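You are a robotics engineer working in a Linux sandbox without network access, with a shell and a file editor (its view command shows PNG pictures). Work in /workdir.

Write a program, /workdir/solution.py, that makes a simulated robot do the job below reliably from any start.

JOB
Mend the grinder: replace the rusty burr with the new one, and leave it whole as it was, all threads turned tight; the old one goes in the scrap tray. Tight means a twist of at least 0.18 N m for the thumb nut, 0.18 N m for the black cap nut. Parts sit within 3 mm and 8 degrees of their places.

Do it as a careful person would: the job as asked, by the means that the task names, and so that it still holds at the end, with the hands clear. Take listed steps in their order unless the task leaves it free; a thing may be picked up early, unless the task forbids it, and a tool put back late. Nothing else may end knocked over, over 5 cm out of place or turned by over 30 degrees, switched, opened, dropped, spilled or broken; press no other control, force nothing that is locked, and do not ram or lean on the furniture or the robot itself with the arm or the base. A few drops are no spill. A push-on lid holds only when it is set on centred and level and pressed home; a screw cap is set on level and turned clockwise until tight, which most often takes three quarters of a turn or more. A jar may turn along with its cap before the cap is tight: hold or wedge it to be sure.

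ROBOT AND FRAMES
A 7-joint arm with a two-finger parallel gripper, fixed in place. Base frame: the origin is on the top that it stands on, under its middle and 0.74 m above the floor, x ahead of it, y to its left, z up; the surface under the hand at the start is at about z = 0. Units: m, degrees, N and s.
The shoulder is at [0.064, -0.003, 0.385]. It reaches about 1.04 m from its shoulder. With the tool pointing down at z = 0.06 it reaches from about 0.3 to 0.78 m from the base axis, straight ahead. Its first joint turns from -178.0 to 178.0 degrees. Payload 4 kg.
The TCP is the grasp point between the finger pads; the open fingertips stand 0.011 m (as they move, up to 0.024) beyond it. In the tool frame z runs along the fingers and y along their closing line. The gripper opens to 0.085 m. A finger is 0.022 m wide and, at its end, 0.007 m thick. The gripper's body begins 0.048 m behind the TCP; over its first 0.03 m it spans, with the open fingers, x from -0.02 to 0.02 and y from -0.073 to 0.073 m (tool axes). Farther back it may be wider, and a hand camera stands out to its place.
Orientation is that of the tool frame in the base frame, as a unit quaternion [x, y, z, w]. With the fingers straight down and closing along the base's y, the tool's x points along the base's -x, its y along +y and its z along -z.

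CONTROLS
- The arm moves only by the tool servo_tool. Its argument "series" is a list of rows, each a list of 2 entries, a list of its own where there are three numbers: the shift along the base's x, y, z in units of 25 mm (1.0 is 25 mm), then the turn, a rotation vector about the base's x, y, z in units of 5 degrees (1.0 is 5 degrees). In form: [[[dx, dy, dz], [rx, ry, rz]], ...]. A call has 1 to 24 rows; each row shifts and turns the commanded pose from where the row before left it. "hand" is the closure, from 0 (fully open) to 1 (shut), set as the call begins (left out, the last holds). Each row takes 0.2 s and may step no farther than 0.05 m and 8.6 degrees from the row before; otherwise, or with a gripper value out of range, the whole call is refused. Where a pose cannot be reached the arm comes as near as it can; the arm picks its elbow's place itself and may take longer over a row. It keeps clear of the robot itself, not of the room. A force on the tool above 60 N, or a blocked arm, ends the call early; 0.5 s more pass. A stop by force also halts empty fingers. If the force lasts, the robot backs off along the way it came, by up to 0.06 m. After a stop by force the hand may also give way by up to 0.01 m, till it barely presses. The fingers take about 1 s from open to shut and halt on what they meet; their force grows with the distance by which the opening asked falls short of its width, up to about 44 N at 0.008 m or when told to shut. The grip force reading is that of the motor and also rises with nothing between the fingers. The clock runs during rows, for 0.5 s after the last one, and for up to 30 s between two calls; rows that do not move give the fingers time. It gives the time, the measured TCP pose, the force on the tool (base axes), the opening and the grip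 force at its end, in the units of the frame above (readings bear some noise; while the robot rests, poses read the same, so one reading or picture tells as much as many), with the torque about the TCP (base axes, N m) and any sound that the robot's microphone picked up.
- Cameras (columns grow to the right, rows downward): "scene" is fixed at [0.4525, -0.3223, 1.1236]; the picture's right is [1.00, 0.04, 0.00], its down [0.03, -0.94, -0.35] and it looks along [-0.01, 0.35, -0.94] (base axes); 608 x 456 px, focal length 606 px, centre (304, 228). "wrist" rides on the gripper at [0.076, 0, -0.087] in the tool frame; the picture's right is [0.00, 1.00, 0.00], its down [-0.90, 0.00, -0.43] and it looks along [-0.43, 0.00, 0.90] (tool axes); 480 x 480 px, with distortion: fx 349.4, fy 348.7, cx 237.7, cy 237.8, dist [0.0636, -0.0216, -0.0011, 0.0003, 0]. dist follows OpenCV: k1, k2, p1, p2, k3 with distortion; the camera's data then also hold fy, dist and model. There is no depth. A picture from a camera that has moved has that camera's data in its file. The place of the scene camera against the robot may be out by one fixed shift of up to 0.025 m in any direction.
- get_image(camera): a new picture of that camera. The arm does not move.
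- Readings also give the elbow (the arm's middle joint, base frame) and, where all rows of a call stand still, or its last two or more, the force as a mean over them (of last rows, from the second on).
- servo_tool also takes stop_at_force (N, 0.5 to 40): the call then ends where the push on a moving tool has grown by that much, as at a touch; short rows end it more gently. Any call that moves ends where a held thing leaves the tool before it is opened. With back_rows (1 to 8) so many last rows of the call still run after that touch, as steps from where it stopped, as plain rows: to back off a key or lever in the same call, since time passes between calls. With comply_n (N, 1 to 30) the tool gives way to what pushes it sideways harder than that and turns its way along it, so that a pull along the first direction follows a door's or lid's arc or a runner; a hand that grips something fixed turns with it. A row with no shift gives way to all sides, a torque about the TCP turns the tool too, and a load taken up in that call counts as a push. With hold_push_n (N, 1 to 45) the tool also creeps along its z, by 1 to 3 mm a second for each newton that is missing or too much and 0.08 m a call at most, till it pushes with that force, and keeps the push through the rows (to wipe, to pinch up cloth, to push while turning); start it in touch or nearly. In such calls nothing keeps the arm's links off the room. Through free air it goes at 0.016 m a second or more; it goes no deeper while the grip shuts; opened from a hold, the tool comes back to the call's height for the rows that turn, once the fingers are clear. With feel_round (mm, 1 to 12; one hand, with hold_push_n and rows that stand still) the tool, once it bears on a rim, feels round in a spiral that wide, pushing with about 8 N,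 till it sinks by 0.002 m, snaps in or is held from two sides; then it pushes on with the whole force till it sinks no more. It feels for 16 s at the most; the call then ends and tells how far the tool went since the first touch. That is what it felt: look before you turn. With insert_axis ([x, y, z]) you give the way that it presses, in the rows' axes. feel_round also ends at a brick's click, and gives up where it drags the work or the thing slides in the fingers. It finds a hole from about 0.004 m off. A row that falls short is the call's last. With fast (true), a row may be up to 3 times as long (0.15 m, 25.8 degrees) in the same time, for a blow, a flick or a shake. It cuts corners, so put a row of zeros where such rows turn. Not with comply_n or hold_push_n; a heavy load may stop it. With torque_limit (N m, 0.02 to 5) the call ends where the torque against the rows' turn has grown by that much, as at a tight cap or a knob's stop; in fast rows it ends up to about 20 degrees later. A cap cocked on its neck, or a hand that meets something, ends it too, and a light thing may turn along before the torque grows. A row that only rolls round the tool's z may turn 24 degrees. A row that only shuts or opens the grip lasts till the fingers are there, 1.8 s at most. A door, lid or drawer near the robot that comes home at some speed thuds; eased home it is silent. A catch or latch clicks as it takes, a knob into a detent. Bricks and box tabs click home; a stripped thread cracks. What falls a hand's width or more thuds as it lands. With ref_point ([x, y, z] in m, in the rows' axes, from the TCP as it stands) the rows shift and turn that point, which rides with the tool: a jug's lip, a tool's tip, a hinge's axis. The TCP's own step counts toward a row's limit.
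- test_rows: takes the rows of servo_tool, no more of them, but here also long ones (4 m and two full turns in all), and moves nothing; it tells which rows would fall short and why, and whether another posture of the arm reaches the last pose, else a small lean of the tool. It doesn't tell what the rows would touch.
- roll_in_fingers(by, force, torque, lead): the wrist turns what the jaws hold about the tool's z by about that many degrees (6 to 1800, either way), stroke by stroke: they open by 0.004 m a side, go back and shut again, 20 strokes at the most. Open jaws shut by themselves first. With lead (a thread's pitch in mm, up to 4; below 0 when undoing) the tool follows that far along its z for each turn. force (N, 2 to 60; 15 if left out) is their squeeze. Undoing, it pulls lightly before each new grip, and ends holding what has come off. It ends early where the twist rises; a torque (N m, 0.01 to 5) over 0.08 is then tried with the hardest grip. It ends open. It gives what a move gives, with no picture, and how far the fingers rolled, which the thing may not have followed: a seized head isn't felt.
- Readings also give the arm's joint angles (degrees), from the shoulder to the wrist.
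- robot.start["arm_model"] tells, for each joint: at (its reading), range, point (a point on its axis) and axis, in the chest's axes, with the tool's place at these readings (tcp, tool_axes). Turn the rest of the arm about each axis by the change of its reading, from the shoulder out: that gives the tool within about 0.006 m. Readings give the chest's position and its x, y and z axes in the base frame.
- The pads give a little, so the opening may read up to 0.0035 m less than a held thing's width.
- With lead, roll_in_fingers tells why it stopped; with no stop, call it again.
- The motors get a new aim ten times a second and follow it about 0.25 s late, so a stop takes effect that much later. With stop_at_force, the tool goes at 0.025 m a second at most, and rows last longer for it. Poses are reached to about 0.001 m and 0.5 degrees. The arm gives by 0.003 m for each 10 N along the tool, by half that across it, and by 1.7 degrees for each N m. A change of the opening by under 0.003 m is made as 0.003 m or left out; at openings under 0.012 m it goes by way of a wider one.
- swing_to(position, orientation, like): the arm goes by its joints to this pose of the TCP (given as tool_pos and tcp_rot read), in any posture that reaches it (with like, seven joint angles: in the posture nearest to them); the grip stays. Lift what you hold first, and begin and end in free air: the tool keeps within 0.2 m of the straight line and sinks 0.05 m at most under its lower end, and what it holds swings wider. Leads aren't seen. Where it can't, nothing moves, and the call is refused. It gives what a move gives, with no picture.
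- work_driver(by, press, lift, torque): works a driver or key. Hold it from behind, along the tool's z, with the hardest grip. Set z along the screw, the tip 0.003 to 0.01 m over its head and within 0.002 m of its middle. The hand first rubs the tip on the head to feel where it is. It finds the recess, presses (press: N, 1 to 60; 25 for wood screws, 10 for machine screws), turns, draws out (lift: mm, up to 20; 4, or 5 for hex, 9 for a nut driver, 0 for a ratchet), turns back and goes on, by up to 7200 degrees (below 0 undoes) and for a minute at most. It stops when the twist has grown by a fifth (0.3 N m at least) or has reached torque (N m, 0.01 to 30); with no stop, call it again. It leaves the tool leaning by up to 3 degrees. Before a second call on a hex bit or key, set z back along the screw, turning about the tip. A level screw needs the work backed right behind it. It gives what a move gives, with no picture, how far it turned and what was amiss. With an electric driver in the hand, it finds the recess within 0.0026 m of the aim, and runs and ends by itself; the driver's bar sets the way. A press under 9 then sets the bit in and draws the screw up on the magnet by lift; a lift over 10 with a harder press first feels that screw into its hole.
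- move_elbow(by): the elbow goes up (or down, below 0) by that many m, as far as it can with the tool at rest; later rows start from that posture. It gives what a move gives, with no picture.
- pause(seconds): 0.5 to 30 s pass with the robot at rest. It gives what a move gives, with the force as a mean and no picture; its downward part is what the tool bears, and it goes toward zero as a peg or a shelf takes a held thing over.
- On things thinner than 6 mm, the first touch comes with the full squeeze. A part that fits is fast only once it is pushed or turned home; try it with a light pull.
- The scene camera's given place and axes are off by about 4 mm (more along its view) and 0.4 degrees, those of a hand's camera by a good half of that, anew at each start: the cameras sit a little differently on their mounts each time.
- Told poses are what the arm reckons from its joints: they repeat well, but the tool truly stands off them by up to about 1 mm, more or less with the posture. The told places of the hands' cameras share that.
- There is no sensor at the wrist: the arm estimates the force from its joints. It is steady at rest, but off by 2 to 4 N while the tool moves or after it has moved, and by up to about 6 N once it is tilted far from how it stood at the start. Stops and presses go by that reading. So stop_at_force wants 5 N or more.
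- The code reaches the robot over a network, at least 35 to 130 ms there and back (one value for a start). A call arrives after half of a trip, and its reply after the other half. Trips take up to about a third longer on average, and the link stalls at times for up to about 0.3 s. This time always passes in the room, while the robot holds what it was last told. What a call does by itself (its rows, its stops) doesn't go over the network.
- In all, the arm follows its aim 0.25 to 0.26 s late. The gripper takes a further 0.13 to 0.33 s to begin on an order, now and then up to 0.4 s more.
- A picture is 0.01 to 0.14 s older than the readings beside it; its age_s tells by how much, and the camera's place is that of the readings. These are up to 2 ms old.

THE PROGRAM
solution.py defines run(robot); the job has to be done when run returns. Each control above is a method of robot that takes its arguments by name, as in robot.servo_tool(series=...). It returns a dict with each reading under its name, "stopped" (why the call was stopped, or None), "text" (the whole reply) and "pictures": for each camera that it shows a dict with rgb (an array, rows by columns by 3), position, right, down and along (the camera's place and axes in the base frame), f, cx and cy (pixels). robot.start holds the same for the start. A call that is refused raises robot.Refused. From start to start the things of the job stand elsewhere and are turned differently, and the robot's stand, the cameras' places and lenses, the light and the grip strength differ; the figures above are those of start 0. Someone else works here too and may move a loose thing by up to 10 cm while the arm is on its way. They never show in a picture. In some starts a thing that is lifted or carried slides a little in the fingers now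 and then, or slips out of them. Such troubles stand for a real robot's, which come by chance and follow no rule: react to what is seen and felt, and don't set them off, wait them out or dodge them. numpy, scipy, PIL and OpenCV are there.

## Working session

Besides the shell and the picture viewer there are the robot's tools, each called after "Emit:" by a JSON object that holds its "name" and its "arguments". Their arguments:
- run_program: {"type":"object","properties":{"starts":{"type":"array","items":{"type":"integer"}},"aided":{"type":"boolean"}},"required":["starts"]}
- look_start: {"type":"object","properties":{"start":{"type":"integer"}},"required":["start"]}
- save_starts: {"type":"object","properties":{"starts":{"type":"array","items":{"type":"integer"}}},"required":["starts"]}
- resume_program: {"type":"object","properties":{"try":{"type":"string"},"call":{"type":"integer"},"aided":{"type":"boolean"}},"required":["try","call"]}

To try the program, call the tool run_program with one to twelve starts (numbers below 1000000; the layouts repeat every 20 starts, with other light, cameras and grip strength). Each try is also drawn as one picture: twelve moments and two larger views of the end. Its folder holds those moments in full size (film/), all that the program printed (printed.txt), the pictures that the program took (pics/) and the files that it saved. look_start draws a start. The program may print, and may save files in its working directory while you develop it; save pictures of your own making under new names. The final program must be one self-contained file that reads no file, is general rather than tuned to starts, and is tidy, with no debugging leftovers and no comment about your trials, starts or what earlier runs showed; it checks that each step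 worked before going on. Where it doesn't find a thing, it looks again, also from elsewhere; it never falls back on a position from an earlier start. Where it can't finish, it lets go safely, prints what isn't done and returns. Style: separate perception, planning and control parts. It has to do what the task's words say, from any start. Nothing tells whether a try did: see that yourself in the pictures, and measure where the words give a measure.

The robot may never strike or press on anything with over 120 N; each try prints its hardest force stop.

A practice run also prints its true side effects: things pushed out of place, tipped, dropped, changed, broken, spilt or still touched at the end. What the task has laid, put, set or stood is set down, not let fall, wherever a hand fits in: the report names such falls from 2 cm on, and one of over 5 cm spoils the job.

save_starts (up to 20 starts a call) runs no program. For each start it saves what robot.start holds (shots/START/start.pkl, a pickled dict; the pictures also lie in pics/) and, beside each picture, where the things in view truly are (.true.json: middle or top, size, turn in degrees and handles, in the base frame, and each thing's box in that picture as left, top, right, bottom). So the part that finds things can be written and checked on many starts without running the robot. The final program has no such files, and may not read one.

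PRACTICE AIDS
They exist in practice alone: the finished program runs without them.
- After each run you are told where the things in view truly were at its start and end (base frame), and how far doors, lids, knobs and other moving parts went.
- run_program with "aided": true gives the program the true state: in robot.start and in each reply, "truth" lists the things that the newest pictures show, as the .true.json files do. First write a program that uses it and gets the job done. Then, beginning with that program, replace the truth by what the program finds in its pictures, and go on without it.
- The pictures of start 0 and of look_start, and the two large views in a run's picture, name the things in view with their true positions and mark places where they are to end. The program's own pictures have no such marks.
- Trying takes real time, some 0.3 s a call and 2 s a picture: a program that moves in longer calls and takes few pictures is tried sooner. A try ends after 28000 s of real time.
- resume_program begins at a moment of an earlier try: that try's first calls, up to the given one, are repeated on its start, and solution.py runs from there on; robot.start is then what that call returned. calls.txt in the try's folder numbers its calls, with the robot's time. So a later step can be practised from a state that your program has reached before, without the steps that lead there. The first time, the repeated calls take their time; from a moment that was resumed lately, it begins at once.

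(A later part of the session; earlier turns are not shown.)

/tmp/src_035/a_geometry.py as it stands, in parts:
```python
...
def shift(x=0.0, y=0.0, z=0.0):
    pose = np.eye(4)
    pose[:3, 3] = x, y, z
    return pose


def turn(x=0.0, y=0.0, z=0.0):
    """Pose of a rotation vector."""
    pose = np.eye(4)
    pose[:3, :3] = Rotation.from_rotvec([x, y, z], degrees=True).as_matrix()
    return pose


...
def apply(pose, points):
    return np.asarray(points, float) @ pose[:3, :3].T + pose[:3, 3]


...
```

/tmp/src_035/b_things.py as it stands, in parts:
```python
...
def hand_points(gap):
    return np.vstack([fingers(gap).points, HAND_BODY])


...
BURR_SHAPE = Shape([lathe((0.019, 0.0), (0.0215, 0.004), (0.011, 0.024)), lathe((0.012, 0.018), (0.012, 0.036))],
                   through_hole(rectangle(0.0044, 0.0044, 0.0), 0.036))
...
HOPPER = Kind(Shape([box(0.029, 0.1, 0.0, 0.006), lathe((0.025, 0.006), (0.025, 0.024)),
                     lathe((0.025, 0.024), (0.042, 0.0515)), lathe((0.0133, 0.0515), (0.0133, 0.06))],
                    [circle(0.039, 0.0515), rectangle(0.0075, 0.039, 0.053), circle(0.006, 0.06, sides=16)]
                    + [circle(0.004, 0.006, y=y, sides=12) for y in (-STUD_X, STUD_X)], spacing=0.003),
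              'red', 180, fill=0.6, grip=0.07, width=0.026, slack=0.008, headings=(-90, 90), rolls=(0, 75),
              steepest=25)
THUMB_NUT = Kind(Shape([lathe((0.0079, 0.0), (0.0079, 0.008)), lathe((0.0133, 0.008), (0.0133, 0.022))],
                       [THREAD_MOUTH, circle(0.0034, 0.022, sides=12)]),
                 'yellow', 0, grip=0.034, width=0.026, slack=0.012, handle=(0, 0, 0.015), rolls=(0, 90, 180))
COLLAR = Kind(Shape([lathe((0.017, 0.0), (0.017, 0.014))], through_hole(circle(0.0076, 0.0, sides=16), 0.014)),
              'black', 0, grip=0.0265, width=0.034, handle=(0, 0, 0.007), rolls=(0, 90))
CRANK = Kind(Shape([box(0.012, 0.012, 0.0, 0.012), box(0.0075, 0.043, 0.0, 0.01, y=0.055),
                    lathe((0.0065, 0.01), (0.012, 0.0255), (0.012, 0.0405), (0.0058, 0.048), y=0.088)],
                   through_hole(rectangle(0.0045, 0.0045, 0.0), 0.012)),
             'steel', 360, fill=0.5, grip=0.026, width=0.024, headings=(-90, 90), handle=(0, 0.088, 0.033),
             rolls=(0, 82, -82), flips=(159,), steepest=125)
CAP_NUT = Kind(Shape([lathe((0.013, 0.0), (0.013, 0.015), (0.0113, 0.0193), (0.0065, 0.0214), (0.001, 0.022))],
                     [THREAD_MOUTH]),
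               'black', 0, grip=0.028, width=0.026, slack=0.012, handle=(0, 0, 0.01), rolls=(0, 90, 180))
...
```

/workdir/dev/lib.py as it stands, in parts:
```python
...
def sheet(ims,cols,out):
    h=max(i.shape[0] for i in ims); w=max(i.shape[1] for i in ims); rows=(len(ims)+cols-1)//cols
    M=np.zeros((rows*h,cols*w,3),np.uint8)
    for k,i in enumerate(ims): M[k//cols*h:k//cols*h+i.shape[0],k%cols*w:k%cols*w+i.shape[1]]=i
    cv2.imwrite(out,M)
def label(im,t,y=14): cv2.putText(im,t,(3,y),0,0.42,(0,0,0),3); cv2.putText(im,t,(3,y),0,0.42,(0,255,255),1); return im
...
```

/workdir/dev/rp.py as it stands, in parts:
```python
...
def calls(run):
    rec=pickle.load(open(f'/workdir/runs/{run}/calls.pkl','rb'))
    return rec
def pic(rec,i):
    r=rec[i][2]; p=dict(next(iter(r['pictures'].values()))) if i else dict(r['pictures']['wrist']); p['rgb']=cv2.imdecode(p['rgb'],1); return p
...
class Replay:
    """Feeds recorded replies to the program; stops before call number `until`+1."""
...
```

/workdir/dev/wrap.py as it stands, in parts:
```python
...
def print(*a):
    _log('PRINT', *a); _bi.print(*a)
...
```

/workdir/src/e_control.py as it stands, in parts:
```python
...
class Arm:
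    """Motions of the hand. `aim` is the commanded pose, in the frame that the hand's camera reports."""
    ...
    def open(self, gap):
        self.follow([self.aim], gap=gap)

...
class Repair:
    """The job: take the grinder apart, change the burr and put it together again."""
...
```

```bash
cd /workdir; grep -n -A14 "SLIDE_ON hopper" runs/038_start156/log.txt | grep -E "servo|SLIDE" | sed 's/STOP stopped in//' | cut -c1-200 | tail -66; echo; for r in runs/038_start1{71,52,53,54,55,57,58,59,60,61,62} runs/017_start16 runs/025_start1{16,36} ; do [ -f $r/log.txt ] && { echo $r; sed -n '/SLIDE_ON hopper/,/LET_GO/p' $r/log.txt | grep servo | sed 's/STOP stopped in//' | cut -c14-190; }; done | tail -60
```

```text
454- 320  811.5     . servo 6 d[0.0,0.0,82.9] r[0.0,0.0,0.0] {'stop_at_force': 20} -> p[550.2,340.0,241.6] h180 F[-1.2,-0.9,-6.2] Tz0.1 g26.0 J-41,34,71,124  
507: 352  858.1   SLIDE_ON hopper
508- 353  863.7     . servo 24 d[0.0,0.0,-47.9] r[0.0,0.0,0.0] {'stop_at_force': 6} -> p[550.9,339.7,193.9] h0 F[-0.7,-1.0,-3.4] Tz0.07 g26.0 J17,-15,62,-25  
509- 354  867.9     . servo 24 d[0.0,0.0,-47.9] r[0.0,0.0,0.0] {'stop_at_force': 6} -> p[551.3,339.2,166.2] h0 F[-0.3,-2.8,-1.7] Tz0.01 g26.0 J16,-15,59,-24  row 17: the force on the tool changed by a
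510- 355  885.5     . servo 2 d[0.0,0.0,0.0] r[0.0,0.0,0.0] {'hold_push_n': 8, 'feel_round': 3} -> p[552.8,340.3,160.6] h-1 F[-1.9,-1.9,5.4] Tz0.14 g26.0 J16,-15,58,-26  
511- 356  886.8     . servo 15 d[0.0,0.0,-27.0] r[0.0,0.0,0.0] {'stop_at_force': 6} -> p[552.6,340.1,160.2] h-0 F[0.2,-1.4,-2.0] Tz0.13 g25.6 J15,-15,59,-25  row 4: the force on the tool changed by as
512- 357  890.1     . servo 13 d[0.0,0.0,0.0] r[0.0,-0.0,0.0] {'hold_push_n': 6} -> p[553.3,340.3,160.0] h-0 F[-0.7,-1.2,2.4] Tz0.18 g24.8 J15,-14,59,-25  
513- 358  891.4     . servo 15 d[0.0,0.0,-26.4] r[0.0,0.0,0.0] {'stop_at_force': 6} -> p[552.8,340.1,160.2] h-0 F[-1.1,-0.9,-0.6] Tz0.06 g24.8 J15,-14,59,-25  row 3: the force on the tool changed by a
514- 359  897.6     . servo 2 d[0.0,0.0,0.0] r[0.0,0.0,0.0] {'hold_push_n': 8, 'feel_round': 3} -> p[553.0,339.7,155.4] h-2 F[1.0,-0.9,-0.4] Tz0.07 g24.4 J15,-15,56,-27  row 2: it sank and bears again
515- 360  898.9     . servo 12 d[0.0,0.0,-21.8] r[0.0,0.0,0.0] {'stop_at_force': 6} -> p[553.1,339.7,155.4] h-2 F[0.4,-1.1,-1.0] Tz0.07 g24.4 J15,-15,56,-27  row 3: the force on the tool changed by as
516- 361  902.1     . servo 13 d[0.0,0.0,0.0] r[0.0,-0.0,-0.0] {'hold_push_n': 6} -> p[552.3,339.4,155.1] h-2 F[-2.6,-2.7,2.0] Tz-0.05 g24.4 J15,-15,57,-26  
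517- 362  903.4     . servo 12 d[0.0,0.0,-21.5] r[0.0,0.0,0.0] {'stop_at_force': 6} -> p[552.3,339.4,155.1] h-2 F[0.1,-1.5,-2.5] Tz-0.08 g24.4 J14,-14,57,-26  row 3: the force on the tool changed by a
518- 363  920.7     . servo 2 d[0.0,0.0,0.0] r[0.0,0.0,0.0] {'hold_push_n': 8, 'feel_round': 3} -> p[551.6,339.5,153.8] h-4 F[-3.3,2.6,3.0] Tz-0.09 g24.4 J15,-14,55,-29  
519- 364  925.0     . servo 6 d[0.0,0.0,87.6] r[0.0,0.0,0.0] {'stop_at_force': 20} -> p[552.7,335.8,237.7] h-4 F[-0.1,-1.3,-5.0] Tz-0.04 g24.4 J16,-12,66,-30  
575: 399  970.6   SLIDE_ON hopper
576- 400  976.2     . servo 24 d[0.0,0.0,-47.8] r[0.0,0.0,0.0] {'stop_at_force': 6} -> p[550.5,339.6,192.9] h-180 F[-1.7,-1.7,-2.0] Tz0.11 g26.0 J-32,28,65,128  
577- 401  980.7     . servo 24 d[0.0,0.0,-47.8] r[0.0,0.0,0.0] {'stop_at_force': 6} -> p[550.7,339.5,160.7] h-180 F[-1.4,-1.5,-1.6] Tz0.03 g26.0 J-31,30,62,127  row 19: the force on the tool changed b
578- 402  997.9     . servo 2 d[0.0,0.0,0.0] r[0.0,0.0,0.0] {'hold_push_n': 8, 'feel_round': 3} -> p[551.6,338.9,159.2] h-177 F[-0.5,0.4,1.7] Tz0.16 g26.0 J-32,30,61,130  
579- 403  999.1     . servo 14 d[0.0,0.0,-25.9] r[0.0,0.0,0.0] {'stop_at_force': 6} -> p[551.3,338.8,159.2] h-177 F[0.2,2.0,-3.5] Tz0.16 g26.0 J-32,30,62,129  row 3: the force on the tool changed by a
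580- 404 1002.3     . servo 13 d[0.0,0.0,0.0] r[-0.0,0.0,0.0] {'hold_push_n': 6} -> p[552.4,338.7,158.0] h-177 F[-1.2,0.9,4.0] Tz0.01 g26.0 J-32,30,62,130  
581- 405 1003.7     . servo 14 d[0.0,0.0,-24.7] r[0.0,0.0,0.0] {'stop_at_force': 6} -> p[552.2,338.7,158.0] h-178 F[-1.0,0.9,-1.7] Tz-0.08 g26.0 J-32,30,62,129  row 4: the force on the tool changed by
582- 406 1011.2     . servo 2 d[0.0,0.0,0.0] r[0.0,0.0,0.0] {'hold_push_n': 8, 'feel_round': 3} -> p[551.5,340.9,157.7] h-177 F[-0.9,-0.6,-2.4] Tz-0.07 g26.0 J-32,30,63,130  row 2: it sank and bears a
583- 407 1012.5     . servo 14 d[0.0,0.0,-24.4] r[0.0,0.0,0.0] {'stop_at_force': 6} -> p[551.6,341.1,157.7] h-177 F[-1.0,-0.4,-2.8] Tz-0.08 g26.0 J-32,30,63,130  row 3: the force on the tool changed b
584- 408 1015.8     . servo 13 d[0.0,0.0,0.0] r[0.0,0.0,-0.0] {'hold_push_n': 6} -> p[552.3,340.2,157.1] h-176 F[-1.0,-3.9,1.9] Tz0.24 g26.0 J-32,30,63,130  
585- 409 1017.1     . servo 13 d[0.0,0.0,-23.8] r[0.0,0.0,0.0] {'stop_at_force': 6} -> p[552.1,340.2,157.2] h-177 F[-0.3,-3.4,-2.2] Tz0.09 g26.0 J-32,30,63,130  row 3: the force on the tool changed by
586- 410 1034.3     . servo 2 d[0.0,0.0,0.0] r[0.0,0.0,0.0] {'hold_push_n': 8, 'feel_round': 3} -> p[553.4,338.7,156.3] h179 F[4.0,4.2,2.6] Tz0.1 g26.0 J-32,29,62,127  
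587- 411 1038.5     . servo 6 d[0.0,0.0,84.5] r[0.0,0.0,0.0] {'stop_at_force': 20} -> p[551.3,334.0,236.0] h178 F[1.4,-0.6,-4.1] Tz-0.04 g26.0 J-34,26,72,128  
642: 445 1087.2   SLIDE_ON hopper
643- 446 1092.8     . servo 24 d[0.0,0.0,-47.2] r[0.0,0.0,0.0] {'stop_at_force': 6} -> p[549.3,340.0,193.0] h0 F[0.9,-1.4,-3.3] Tz0.11 g26.0 J23,-20,63,-21  
644- 447 1097.2     . servo 24 d[0.0,0.0,-47.2] r[0.0,0.0,0.0] {'stop_at_force': 6} -> p[549.3,340.2,159.9] h0 F[1.2,-0.7,-1.5] Tz0.06 g26.0 J22,-21,59,-21  row 19: the force on the tool changed by as
645- 448 1114.5     . servo 2 d[0.0,0.0,0.0] r[0.0,0.0,0.0] {'hold_push_n': 8, 'feel_round': 3} -> p[548.2,340.2,158.9] h1 F[-3.7,-8.3,4.9] Tz-0.13 g26.0 J21,-20,58,-21  
646- 449 1115.8     . servo 14 d[0.0,0.0,-26.0] r[0.0,0.0,0.0] {'stop_at_force': 6} -> p[548.3,340.1,158.9] h0 F[1.2,-1.7,-2.3] Tz-0.02 g26.0 J21,-20,58,-21  row 4: the force on the tool changed by as
647- 450 1119.1     . servo 13 d[0.0,0.0,0.0] r[-0.0,0.0,-0.0] {'hold_push_n': 6} -> p[548.7,339.9,158.4] h1 F[0.2,-2.9,2.6] Tz0.35 g26.0 J20,-19,58,-21  
648- 451 1120.4     . servo 14 d[0.0,0.0,-25.5] r[0.0,0.0,0.0] {'stop_at_force': 6} -> p[548.7,339.8,158.3] h1 F[0.3,-2.0,-2.3] Tz0.3 g26.0 J20,-19,58,-21  row 4: the force on the tool changed by as m
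649- 452 1129.5     . servo 2 d[0.0,0.0,0.0] r[0.0,0.0,0.0] {'hold_push_n': 8, 'feel_round': 3} -> p[548.3,339.6,157.9] h-1 F[0.8,-1.0,-4.3] Tz0.01 g26.0 J20,-19,56,-23  row 2: it sank and bears again
650- 453 1130.8     . servo 14 d[0.0,0.0,-25.0] r[0.0,0.0,0.0] {'stop_at_force': 6} -> p[548.3,339.7,157.9] h-1 F[0.1,-1.1,-4.2] Tz-0.08 g26.0 J20,-19,56,-23  row 3: the force on the tool changed by a
651- 454 1134.1     . servo 13 d[0.0,0.0,0.0] r[-0.0,0.0,0.0] {'hold_push_n': 6} -> p[549.3,339.9,157.4] h-1 F[-0.2,-2.4,2.4] Tz0.17 g26.0 J20,-19,56,-23  
652- 455 1135.3     . servo 14 d[0.0,0.0,-24.5] r[0.0,0.0,0.0] {'stop_at_force': 6} -> p[549.4,339.9,157.4] h-1 F[0.3,-1.2,-2.6] Tz0.06 g26.0 J20,-19,56,-23  row 3: the force on the tool changed by as
653- 456 1144.5     . servo 2 d[0.0,0.0,0.0] r[0.0,0.0,0.0] {'hold_push_n': 8, 'feel_round': 3} -> p[549.0,339.8,157.1] h-3 F[0.8,-1.3,-2.9] Tz-0.05 g26.0 J20,-19,54,-24  row 2: it sank and bears agai
654- 457 1148.7     . servo 6 d[0.0,0.0,83.9] r[0.0,0.0,0.0] {'stop_at_force': 20} -> p[549.0,340.0,241.4] h-3 F[-0.1,0.1,-3.6] Tz-0.03 g26.0 J21,-16,64,-26  
706: 488 1194.4   SLIDE_ON hopper
707- 489 1200.0     . servo 24 d[0.0,0.0,-47.8] r[0.0,0.0,0.0] {'stop_at_force': 6} -> p[549.9,339.6,193.1] h0 F[-0.8,0.8,-3.3] Tz0.05 g26.0 J25,-22,64,-20  
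708- 490 1204.5     . servo 24 d[0.0,0.0,-47.8] r[0.0,0.0,0.0] {'stop_at_force': 6} -> p[549.7,339.8,159.9] h0 F[-1.9,-1.1,-1.2] Tz0.04 g26.0 J24,-23,60,-19  row 19: the force on the tool changed by a
709- 491 1221.8     . servo 2 d[0.0,0.0,0.0] r[0.0,0.0,0.0] {'hold_push_n': 8, 'feel_round': 3} -> p[548.3,340.2,158.8] h-1 F[-0.3,-2.9,3.0] Tz0.11 g26.0 J24,-22,54,-22  
710- 492 1223.0     . servo 14 d[0.0,0.0,-25.4] r[0.0,0.0,0.0] {'stop_at_force': 6} -> p[548.3,340.2,158.8] h-1 F[2.3,-0.4,-2.1] Tz0.09 g26.0 J24,-22,55,-22  row 3: the force on the tool changed by as
711- 493 1226.3     . servo 13 d[0.0,0.0,0.0] r[0.0,-0.0,0.0] {'hold_push_n': 6} -> p[547.1,340.0,158.6] h-1 F[-0.6,-3.3,0.5] Tz0.36 g26.0 J24,-21,54,-22  
712- 494 1227.5     . servo 14 d[0.0,0.0,-25.2] r[0.0,0.0,0.0] {'stop_at_force': 6} -> p[547.1,340.0,158.6] h-2 F[-0.1,-2.2,-1.8] Tz0.26 g26.0 J24,-21,54,-22  row 3: the force on the tool changed by a
713- 495 1233.5     . servo 2 d[0.0,0.0,0.0] r[0.0,0.0,0.0] {'hold_push_n': 8, 'feel_round': 3} -> p[547.0,339.8,158.6] h-4 F[0.5,0.2,-2.6] Tz0.06 g26.0 J24,-22,53,-24  row 2: it sank and bears again,
714- 496 1234.8     . servo 14 d[0.0,0.0,-25.2] r[0.0,0.0,0.0] {'stop_at_force': 6} -> p[547.0,339.9,158.6] h-4 F[0.0,-0.3,-2.8] Tz-0.01 g26.0 J24,-22,53,-24  row 4: the force on the tool changed by a
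715- 497 1238.1     . servo 13 d[0.0,0.0,0.0] r[0.0,0.0,0.0] {'hold_push_n': 6} -> p[547.3,339.8,157.8] h-4 F[-0.9,-1.4,5.0] Tz0.19 g26.0 J23,-21,53,-24  
716- 498 1239.4     . servo 14 d[0.0,0.0,-24.4] r[0.0,0.0,0.0] {'stop_at_force': 6} -> p[547.3,339.8,157.8] h-4 F[0.4,-0.4,-0.4] Tz0.08 g26.0 J23,-21,53,-24  row 4: the force on the tool changed by as
717- 499 1256.7     . servo 2 d[0.0,0.0,0.0] r[0.0,0.0,0.0] {'hold_push_n': 8, 'feel_round': 3} -> p[547.3,340.2,157.0] h-8 F[-0.5,-1.7,4.6] Tz-0.19 g25.6 J23,-21,52,-28  
718- 500 1260.8     . servo 6 d[0.0,0.0,84.0] r[0.0,0.0,0.0] {'stop_at_force': 20} -> p[546.8,340.9,236.8] h-9 F[0.4,-1.4,-5.0] Tz-0.08 g25.6 J25,-19,62,-31  
774: 535 1308.5   SLIDE_ON hopper
775- 536 1314.2     . servo 24 d[0.0,0.0,-48.0] r[0.0,0.0,0.0] {'stop_at_force': 6} -> p[549.5,339.4,193.0] h0 F[0.2,-0.6,-4.2] Tz0.09 g26.0 J26,-23,64,-19  
776- 537 1318.6     . servo 24 d[0.0,0.0,-48.0] r[0.0,0.0,0.0] {'stop_at_force': 6} -> p[550.2,339.4,160.6] h0 F[-0.3,-0.3,-3.8] Tz-0.13 g26.0 J25,-23,60,-19  row 19: the force on the tool changed by 
777- 538 1335.8     . servo 2 d[0.0,0.0,0.0] r[0.0,0.0,0.0] {'hold_push_n': 8, 'feel_round': 3} -> p[550.4,339.9,158.3] h3 F[0.4,6.3,2.0] Tz0.11 g26.0 J23,-22,58,-16  
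778- 539 1337.1     . servo 14 d[0.0,0.0,-24.6] r[0.0,0.0,0.0] {'stop_at_force': 6} -> p[550.5,339.9,158.2] h4 F[-1.5,0.9,-3.3] Tz0.0 g26.0 J22,-22,58,-16  row 3: the force on the tool changed by as m
779- 540 1340.4     . servo 13 d[0.0,0.0,0.0] r[-0.0,0.0,0.0] {'hold_push_n': 6} -> p[551.3,339.9,157.9] h4 F[-2.1,-1.8,3.4] Tz0.26 g26.0 J22,-21,58,-16  
780- 541 1341.8     . servo 14 d[0.0,0.0,-24.2] r[0.0,0.0,0.0] {'stop_at_force': 6} -> p[551.2,339.9,157.8] h4 F[-0.6,-0.6,-2.0] Tz0.22 g26.0 J22,-21,58,-16  row 4: the force on the tool changed by as
781- 542 1350.2     . servo 2 d[0.0,0.0,0.0] r[0.0,0.0,0.0] {'hold_push_n': 8, 'feel_round': 3} -> p[551.2,339.6,157.6] h2 F[-0.1,-0.3,-2.2] Tz0.07 g26.0 J22,-22,56,-18  row 2: it sank and bears again
782- 543 1351.4     . servo 13 d[0.0,0.0,-23.9] r[0.0,0.0,0.0] {'stop_at_force': 6} -> p[551.2,339.6,157.6] h2 F[-0.7,-0.4,-2.4] Tz0.02 g26.0 J22,-22,56,-18  row 3: the force on the tool changed by as
783- 544 1354.7     . servo 13 d[0.0,0.0,0.0] r[0.0,0.0,0.0] {'hold_push_n': 6} -> p[551.4,339.8,157.2] h3 F[-1.3,-2.1,1.0] Tz0.11 g26.0 J21,-21,56,-18  
784- 545 1356.0     . servo 13 d[0.0,0.0,-23.5] r[0.0,0.0,0.0] {'stop_at_force': 6} -> p[551.4,339.8,157.2] h2 F[-0.3,-1.0,-2.5] Tz-0.23 g26.0 J21,-21,56,-18  row 3: the force on the tool changed by a
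785- 546 1364.2     . servo 2 d[0.0,0.0,0.0] r[0.0,0.0,0.0] {'hold_push_n': 8, 'feel_round': 3} -> p[551.2,339.6,156.9] h2 F[1.0,-0.6,-2.4] Tz-0.18 g26.0 J21,-21,54,-18  row 2: it sank and bears again
786- 547 1368.5     . servo 6 d[0.0,0.0,84.7] r[0.0,0.0,0.0] {'stop_at_force': 20} -> p[550.8,339.4,241.6] h2 F[0.6,-0.9,-6.6] Tz-0.05 g26.0 J22,-18,65,-20  

runs/038_start171
   . servo 24 d[0.0,0.0,-48.0] r[0.0,0.0,0.0] {'stop_at_force': 6} -> p[550.0,288.8,193.0] h-0 F[0.6,0.7,-1.3] Tz-0.13 g25.9 J-10,9,57,-37  
   . servo 24 d[0.0,0.0,-48.0] r[0.0,0.0,0.0] {'stop_at_force': 6} -> p[549.9,288.6,145.7] h-0 F[1.4,-1.4,-2.2] Tz-0.02 g25.9 J-10,9,51,-38  
   . servo 7 d[0.0,0.0,-12.0] r[0.0,0.0,0.0] {'stop_at_force': 6} -> p[550.3,289.3,140.0] h-0 F[1.8,-0.7,-0.7] Tz-0.03 g25.9 J-9,9,51,-38  row 6: the force on the tool changed b
runs/038_start152
   . servo 24 d[0.0,0.0,-47.1] r[0.0,0.0,0.0] {'stop_at_force': 6} -> p[449.5,340.4,193.7] h1 F[0.8,1.2,-3.1] Tz0.16 g25.9 J-1,0,50,-41  
   . servo 24 d[0.0,0.0,-47.1] r[0.0,0.0,0.0] {'stop_at_force': 6} -> p[449.5,340.2,145.1] h1 F[1.2,0.2,-3.5] Tz0.11 g25.9 J-1,0,44,-41  
   . servo 8 d[0.0,0.0,-13.7] r[0.0,0.0,0.0] {'stop_at_force': 6} -> p[449.8,340.5,140.8] h1 F[0.0,1.5,-2.2] Tz0.1 g25.9 J-1,0,43,-41  row 5: the force on the tool changed by as
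runs/038_start153
   . servo 24 d[0.0,0.0,-47.9] r[0.0,0.0,0.0] {'stop_at_force': 6} -> p[340.2,-150.4,194.2] h-90 F[1.4,1.1,-4.0] Tz-0.01 g26.1 J-0,0,30,-62  
   . servo 24 d[0.0,0.0,-47.9] r[0.0,0.0,0.0] {'stop_at_force': 6} -> p[340.6,-150.3,146.5] h-90 F[-0.3,0.0,-3.8] Tz0.18 g26.1 J0,-0,20,-61  
   . servo 7 d[0.0,0.0,-12.0] r[0.0,0.0,0.0] {'stop_at_force': 6} -> p[340.3,-150.4,141.0] h-90 F[-1.2,0.3,-6.0] Tz0.07 g26.1 J0,-0,19,-61  row 6: the force on the tool changed 
runs/038_start154
   . servo 24 d[0.0,0.0,-47.7] r[0.0,0.0,0.0] {'stop_at_force': 6} -> p[549.9,59.4,193.1] h0 F[0.1,-0.3,-3.6] Tz-0.11 g25.8 J-15,12,48,-17  
   . servo 24 d[0.0,0.0,-47.7] r[0.0,0.0,0.0] {'stop_at_force': 6} -> p[550.0,60.2,144.8] h0 F[0.7,-0.2,-3.0] Tz-0.04 g25.8 J-13,13,42,-18  
   . servo 7 d[0.0,0.0,-11.9] r[0.0,0.0,0.0] {'stop_at_force': 6} -> p[549.9,60.0,139.7] h0 F[0.2,0.0,-3.1] Tz-0.08 g25.8 J-13,14,41,-18  row 5: the force on the tool changed by
runs/038_start155
   . servo 24 d[0.0,0.0,-47.2] r[0.0,0.0,0.0] {'stop_at_force': 6} -> p[241.0,-498.9,193.0] h-90 F[-0.9,0.7,-4.2] Tz0.11 g25.9 J-6,5,53,-24  
   . servo 24 d[0.0,0.0,-47.2] r[0.0,0.0,0.0] {'stop_at_force': 6} -> p[240.6,-499.8,145.6] h-90 F[-0.1,2.1,-4.6] Tz0.23 g25.9 J-6,6,47,-24  
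   . servo 8 d[0.0,0.0,-13.8] r[0.0,0.0,0.0] {'stop_at_force': 6} -> p[240.7,-499.8,140.3] h-90 F[-0.1,2.0,-2.6] Tz0.13 g25.9 J-6,6,46,-24  row 5: the force on the tool changed 
runs/038_start157
   . servo 24 d[0.0,0.0,-47.4] r[0.0,0.0,0.0] {'stop_at_force': 6} -> p[550.1,59.1,193.9] h-0 F[-1.4,-0.4,-3.4] Tz0.31 g25.9 J-27,23,51,-26  
   . servo 24 d[0.0,0.0,-47.4] r[0.0,0.0,0.0] {'stop_at_force': 6} -> p[549.7,59.4,146.1] h-0 F[-0.6,-0.5,-3.1] Tz0.3 g25.9 J-24,25,44,-28  
   . servo 8 d[0.0,0.0,-13.8] r[0.0,0.0,0.0] {'stop_at_force': 6} -> p[549.7,59.2,140.5] h-0 F[-0.7,0.2,-0.8] Tz0.4 g25.9 J-24,26,44,-28  row 6: the force on the tool changed by
runs/038_start158
   . servo 24 d[0.0,0.0,-47.2] r[0.0,0.0,0.0] {'stop_at_force': 6} -> p[550.4,340.4,192.5] h-180 F[0.0,-1.1,-4.4] Tz-0.11 g25.9 J-52,47,72,117  
   . servo 24 d[0.0,0.0,-47.2] r[0.0,0.0,0.0] {'stop_at_force': 6} -> p[550.1,340.7,144.5] h-180 F[1.4,0.8,-4.2] Tz0.08 g25.9 J-50,49,67,116  
   . servo 8 d[0.0,0.0,-13.8] r[0.0,0.0,0.0] {'stop_at_force': 6} -> p[550.4,340.6,139.8] h-180 F[1.1,0.0,-1.9] Tz0.07 g25.9 J-50,49,66,116  row 5: the force on the tool changed
runs/038_start159
   . servo 24 d[0.0,0.0,-47.4] r[0.0,0.0,0.0] {'stop_at_force': 6} -> p[550.2,290.3,192.5] h-0 F[0.5,0.0,-3.3] Tz0.09 g26.0 J2,-2,57,-30  
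   . servo 24 d[0.0,0.0,-47.4] r[0.0,0.0,0.0] {'stop_at_force': 6} -> p[549.3,289.8,144.8] h-0 F[-0.4,-1.4,-2.7] Tz0.04 g26.0 J2,-2,51,-30  
   . servo 8 d[0.0,0.0,-13.8] r[0.0,0.0,0.0] {'stop_at_force': 6} -> p[550.5,290.4,139.5] h-0 F[-1.4,0.7,-2.5] Tz0.01 g26.0 J2,-2,51,-29  row 6: the force on the tool changed by
runs/038_start160
   . servo 24 d[0.0,0.0,-48.0] r[0.0,0.0,0.0] {'stop_at_force': 6} -> p[450.6,160.0,193.8] h0 F[0.2,-1.1,-1.5] Tz-0.06 g26.1 J-14,12,41,-33  
   . servo 24 d[0.0,0.0,-48.0] r[0.0,0.0,0.0] {'stop_at_force': 6} -> p[450.5,159.5,146.3] h0 F[0.0,-0.5,-1.0] Tz0.01 g26.1 J-12,13,33,-34  
   . servo 7 d[0.0,0.0,-12.0] r[0.0,0.0,0.0] {'stop_at_force': 6} -> p[450.8,159.9,140.8] h0 F[1.5,0.1,-1.3] Tz0.04 g26.1 J-11,13,32,-34  row 6: the force on the tool changed by
runs/038_start161
   . servo 24 d[0.0,0.0,-47.9] r[0.0,0.0,0.0] {'stop_at_force': 6} -> p[500.1,289.4,192.9] h0 F[1.4,0.9,-2.7] Tz0.1 g25.9 J-3,2,51,-34  
   . servo 24 d[0.0,0.0,-47.9] r[0.0,0.0,0.0] {'stop_at_force': 6} -> p[500.4,289.4,144.7] h0 F[1.8,-0.5,-1.5] Tz0.04 g25.9 J-2,2,45,-34  
   . servo 7 d[0.0,0.0,-12.0] r[0.0,0.0,0.0] {'stop_at_force': 6} -> p[500.5,289.4,140.4] h0 F[-0.1,-0.2,0.5] Tz-0.03 g25.9 J-2,2,45,-35  row 5: the force on the tool changed by
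runs/038_start162
   . servo 24 d[0.0,0.0,-47.1] r[0.0,0.0,0.0] {'stop_at_force': 6} -> p[549.2,289.3,192.4] h0 F[0.4,-0.2,-3.4] Tz0.41 g26.1 J-6,6,57,-34  
   . servo 24 d[0.0,0.0,-47.1] r[0.0,0.0,0.0] {'stop_at_force': 6} -> p[548.8,289.3,144.4] h0 F[0.2,1.1,-1.7] Tz0.41 g26.1 J-6,6,51,-34  
   . servo 8 d[0.0,0.0,-13.7] r[0.0,0.0,0.0] {'stop_at_force': 6} -> p[549.2,289.4,140.2] h0 F[-1.0,0.3,0.8] Tz0.27 g26.1 J-6,6,51,-34  row 5: the force on the tool changed by a
runs/017_start16
   . servo 24 d[0.0,0.0,-47.3] r[0.0,0.0,0.0] {'stop_at_force': 6} -> p[549.9,339.9,193.9] h-180 F[-0.6,1.1,-4.2] Tz-0.02 g26.0 J-43,38,68,122  
   . servo 24 d[0.0,0.0,-47.3] r[0.0,0.0,0.0] {'stop_at_force': 6} -> p[550.2,339.7,145.7] h-180 F[-0.3,1.8,-2.1] Tz-0.05 g26.0 J-41,40,62,120  
   . servo 8 d[0.0,0.0,-13.8] r[0.0,0.0,0.0] {'stop_at_force': 6} -> p[550.0,340.0,140.3] h-180 F[1.0,2.9,-0.8] Tz-0.02 g26.0 J-41,40,62,120  row 6: the force on the tool change
```

```bash
cd /workdir; cat > dev/pics.py <<'EOF'
exec(open('/workdir/dev/rp.py').read())
ims=[]
for a in sys.argv[2:]:
    run,*ids=a.split(':'); rec=calls(run)
    for i in map(int,ids):
        while rec[i][0]!='get_image': i+=1
        ims.append(label(cv2.resize(pic(rec,i)['rgb'][:,:,::-1],(480,480) if rec[i][1]['camera']=='wrist' else (480,360)),f'{run} {i}'))
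sheet(ims,int(sys.argv[1]),'/workdir/v/a.png')
EOF
python dev/pics.py 3 038_start156:236:261:263:276:308:321
```

```text
(no output)
```

View /workdir/v/a.png

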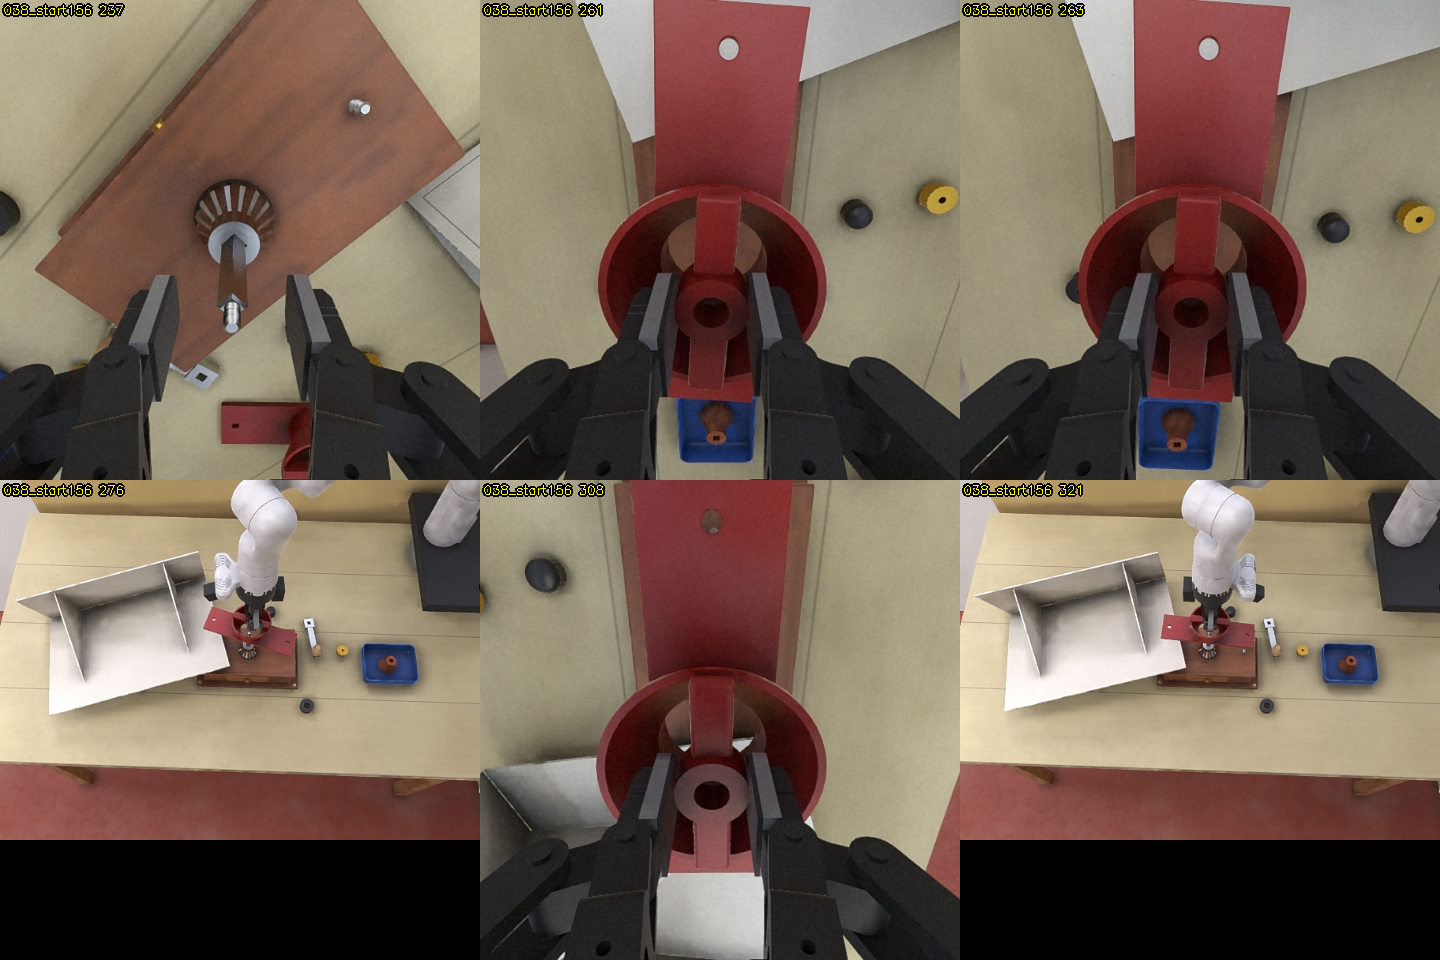

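```bash
cd /workdir; grep -n "pic scene" runs/038_start156/log.txt | awk '{print $2}' | tr '\n' ' '; ids=$(grep "pic scene" runs/038_start156/log.txt | awk '$1<280{print $1}' | tr '\n' ':' | sed 's/:$//'); python dev/pics.py 4 038_start156:$ids:241:245:249
```

```text
2 15 49 71 90 126 162 182 276 321 365 412 458 501 548 
```

View /workdir/v/a.png

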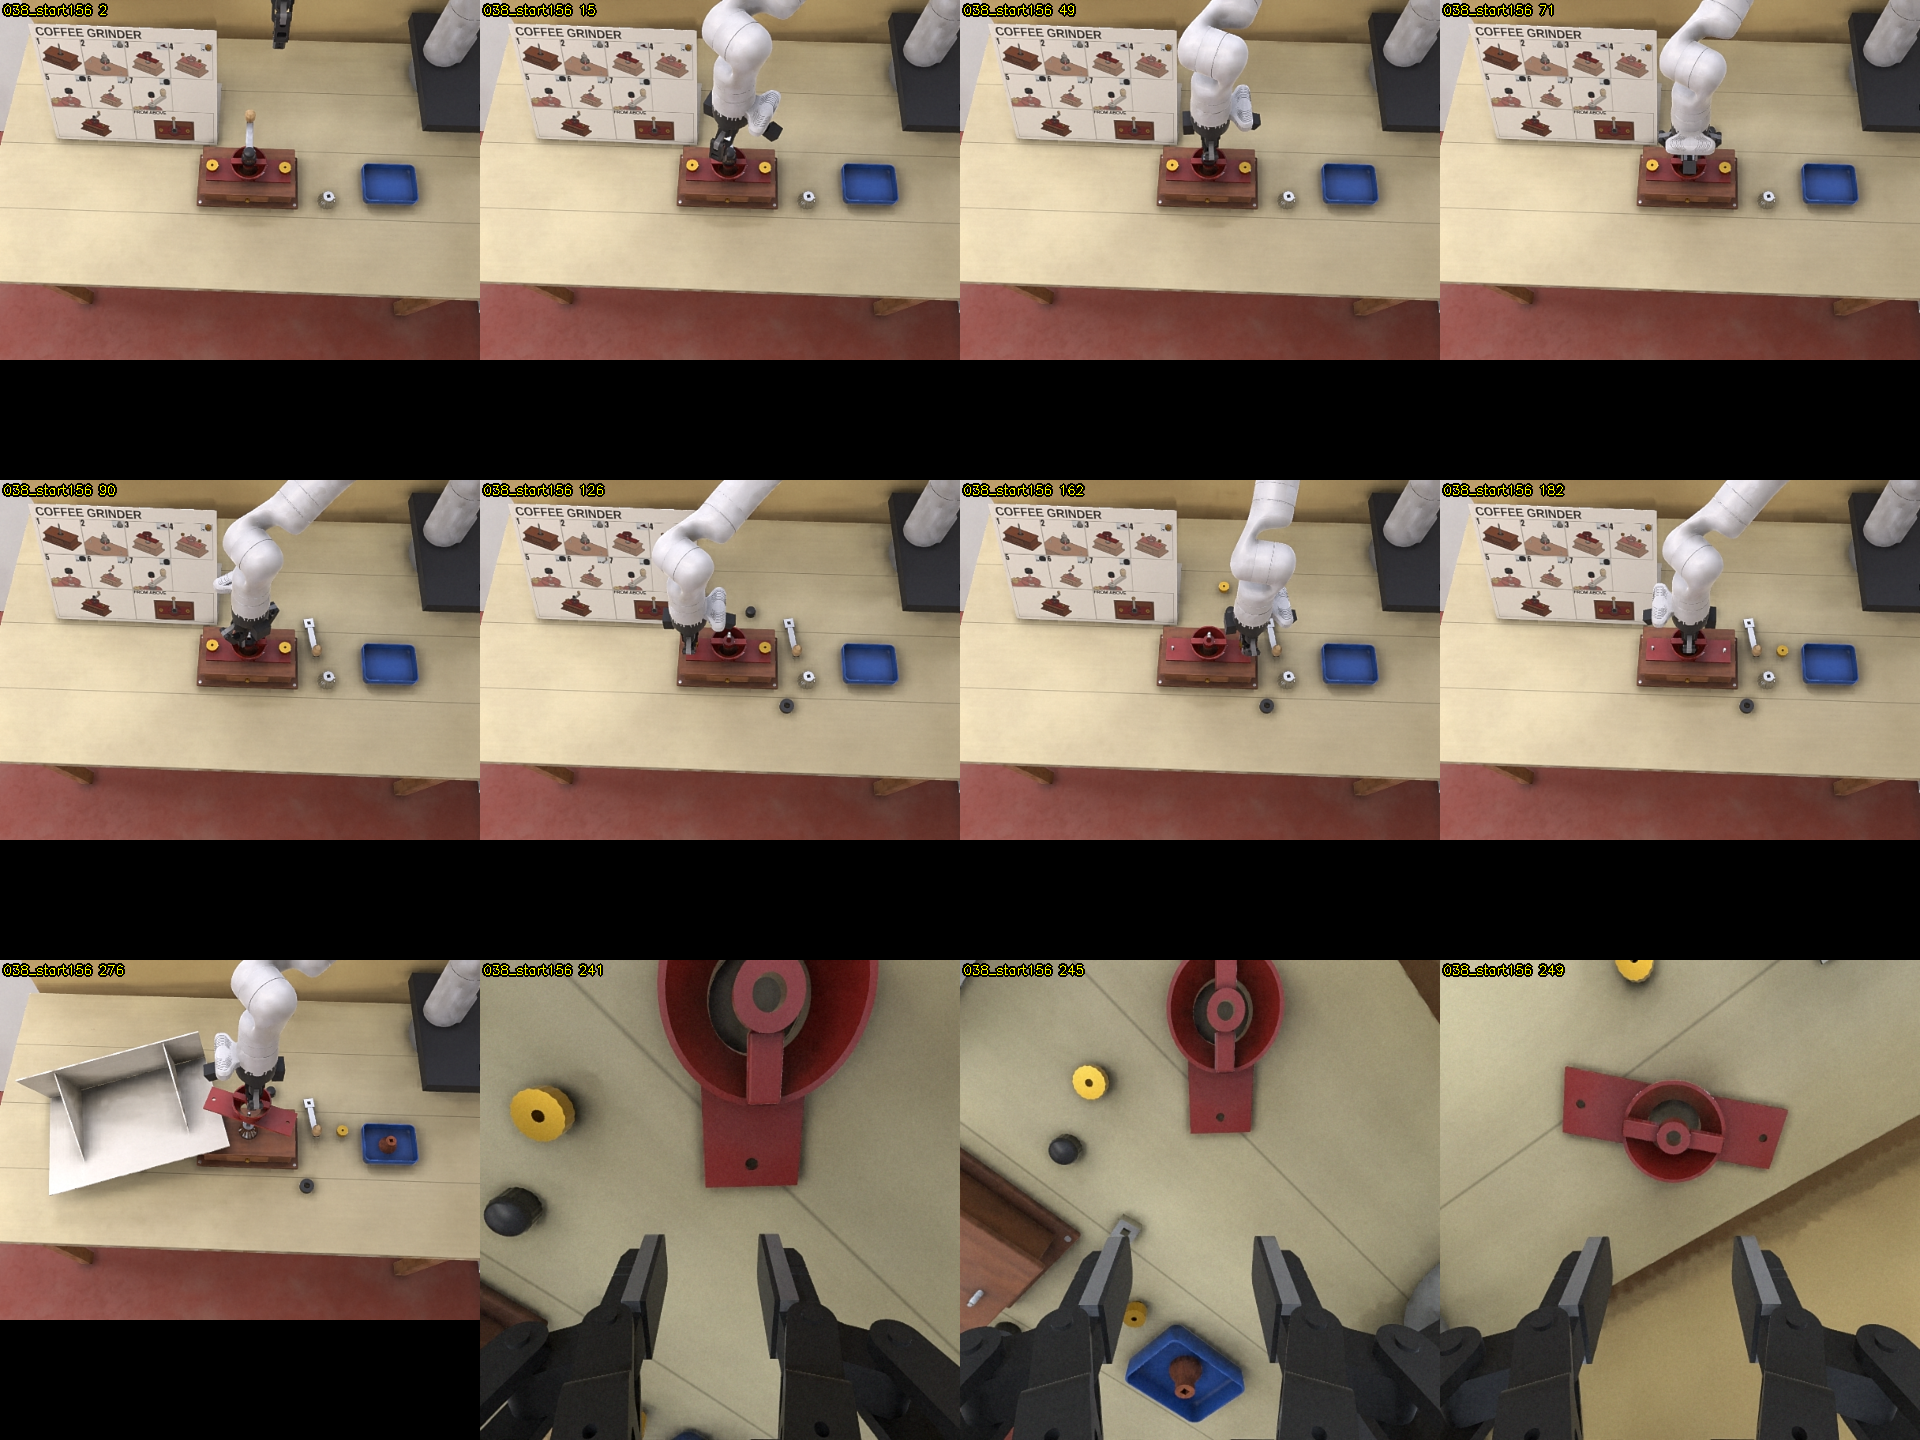

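```bash
cd /workdir; cp -r src /tmp/src_038; cat > dev/audit.py <<'EOF'
# clearance of hand and load from the leaflet (true start pose of the layout) along the commanded paths
exec(open('/workdir/dev/rp.py').read())
from scipy.spatial import cKDTree
import os
if not os.path.exists('/workdir/dev/leaf.json'):
    D=pickle.load(open('/tmp/surveys.pkl','rb')); json.dump({k:d['leaf'] for k,d in D.items()},open('/workdir/dev/leaf.json','w'))
LEAF=json.load(open('/workdir/dev/leaf.json'))
def leaf_points(lay):
    L=LEAF[str(lay)]; P=shift(*L['centre'][:2])@turn(z=L['yaw'])
    s,u=np.meshgrid(np.linspace(-.21,.21,106),np.linspace(0,1,75)); s,u=s.ravel(),u.ravel()
    return apply(P,np.vstack([np.column_stack([s,-0.0965+0.135*u,0.265*u]),np.column_stack([s,-0.0965+0.193*u,0*u+0.002])]))
SH={'new burr':BURR_SHAPE,'rusty burr':BURR_SHAPE,'hopper':HOPPER.shape,'crank':CRANK.shape,'collar':COLLAR.shape,'cap nut':CAP_NUT.shape,'left thumb nut':THUMB_NUT.shape,'right thumb nut':THUMB_NUT.shape}
def paths_of(run):
    f=f'/workdir/runs/{run}/paths.pkl'
    if os.path.exists(f): return pickle.load(open(f,'rb'))
    rec=calls(run); job=Repair(Replay(rec,10**6)); out=[]; of=Arm.follow
    def follow(self,poses,gap=None,**o):
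        out.append((job.shop.robot.i+1,[self.aim]+list(poses),self.gap,job.shop.load and job.shop.load.name,job.shop.held)); return of(self,poses,gap,**o)
    Arm.follow=follow
    try: job.run()
    except Done: pass
    Arm.follow=of
    pickle.dump(out,open(f,'wb')); return out
for run in [r.split('/')[-1] for a in sys.argv[1:] for r in sorted(glob.glob(f'/workdir/runs/{a}*'))]:
    tree=cKDTree(leaf_points(int(run.split('start')[1])%20)); res=[]
    for n,poses,gap,load,held in paths_of(run):
        pts=hand_points(gap); k=len(pts)
        if load: pts=np.vstack([pts,apply(held,SH[load].points)])
        d=np.array([tree.query(apply(p,pts),distance_upper_bound=0.06)[0] for p in poses]); i,j=np.unravel_index(d.argmin(),d.shape)
        if d.min()<0.06: res.append((d.min(),n,'load '+load if j>=k else 'hand',apply(poses[i],pts[j])))
    print(run,' | '.join(f'{d*1e3:.0f}mm call {n} {w} z{p[2]*1e3:.0f}' for d,n,w,p in sorted(res,key=lambda r:r[0])[:4]),flush=True)
EOF
(python dev/audit.py 038_start156 038_start155 > /tmp/a1.txt 2>&1 &); python dev/audit.py 038_start162 038_start157; sleep 45; cat /tmp/a1.txt
```

```text
Trouble while trying to fit the right thumb nut: it is not where it was expected.
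Done: the burr is changed, the threads are tight and the old burr is in the tray.
038_start162 1mm call 248 load hopper z164 | 1mm call 182 load hopper z169 | 6mm call 239 hand z211 | 8mm call 191 hand z220
Done: the burr is changed, the threads are tight and the old burr is in the tray.
038_start157 32mm call 378 load crank z101 | 33mm call 72 load crank z101 | 59mm call 377 load crank z1
Trouble while trying to fit the hopper: it is not where it was expected.
Trouble while trying to fit the hopper: it does not go down to its seat.
Trouble while trying to fit the hopper: it does not go down to its seat.
Trouble while trying to fit the hopper: it does not go down to its seat.
Trouble while trying to fit the hopper: it does not go down to its seat.
Trouble while trying to fit the hopper: it does not go down to its seat.
Trouble while trying to fit the hopper: it does not go down to its seat.
Trouble while trying to fit the hopper: it does not go down to its seat.
Stopped: could not fit the hopper. Not done: fit the hopper; fit the right thumb nut; fit the left thumb nut; fit the collar; fit the crank; fit the cap nut; check the grinder and draw the hand clear.
038_start156 1mm call 260 load hopper z132 | 7mm call 129 hand z146 | 14mm call 131 hand z198 | 16mm call 135 hand z205
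Done: the burr is changed, the threads are tight and the old burr is in the tray.
038_start155 1mm call 245 load hopper z90 | 1mm call 183 load hopper z86 | 7mm call 261 hand z109 | 7mm call 263 hand z109
```

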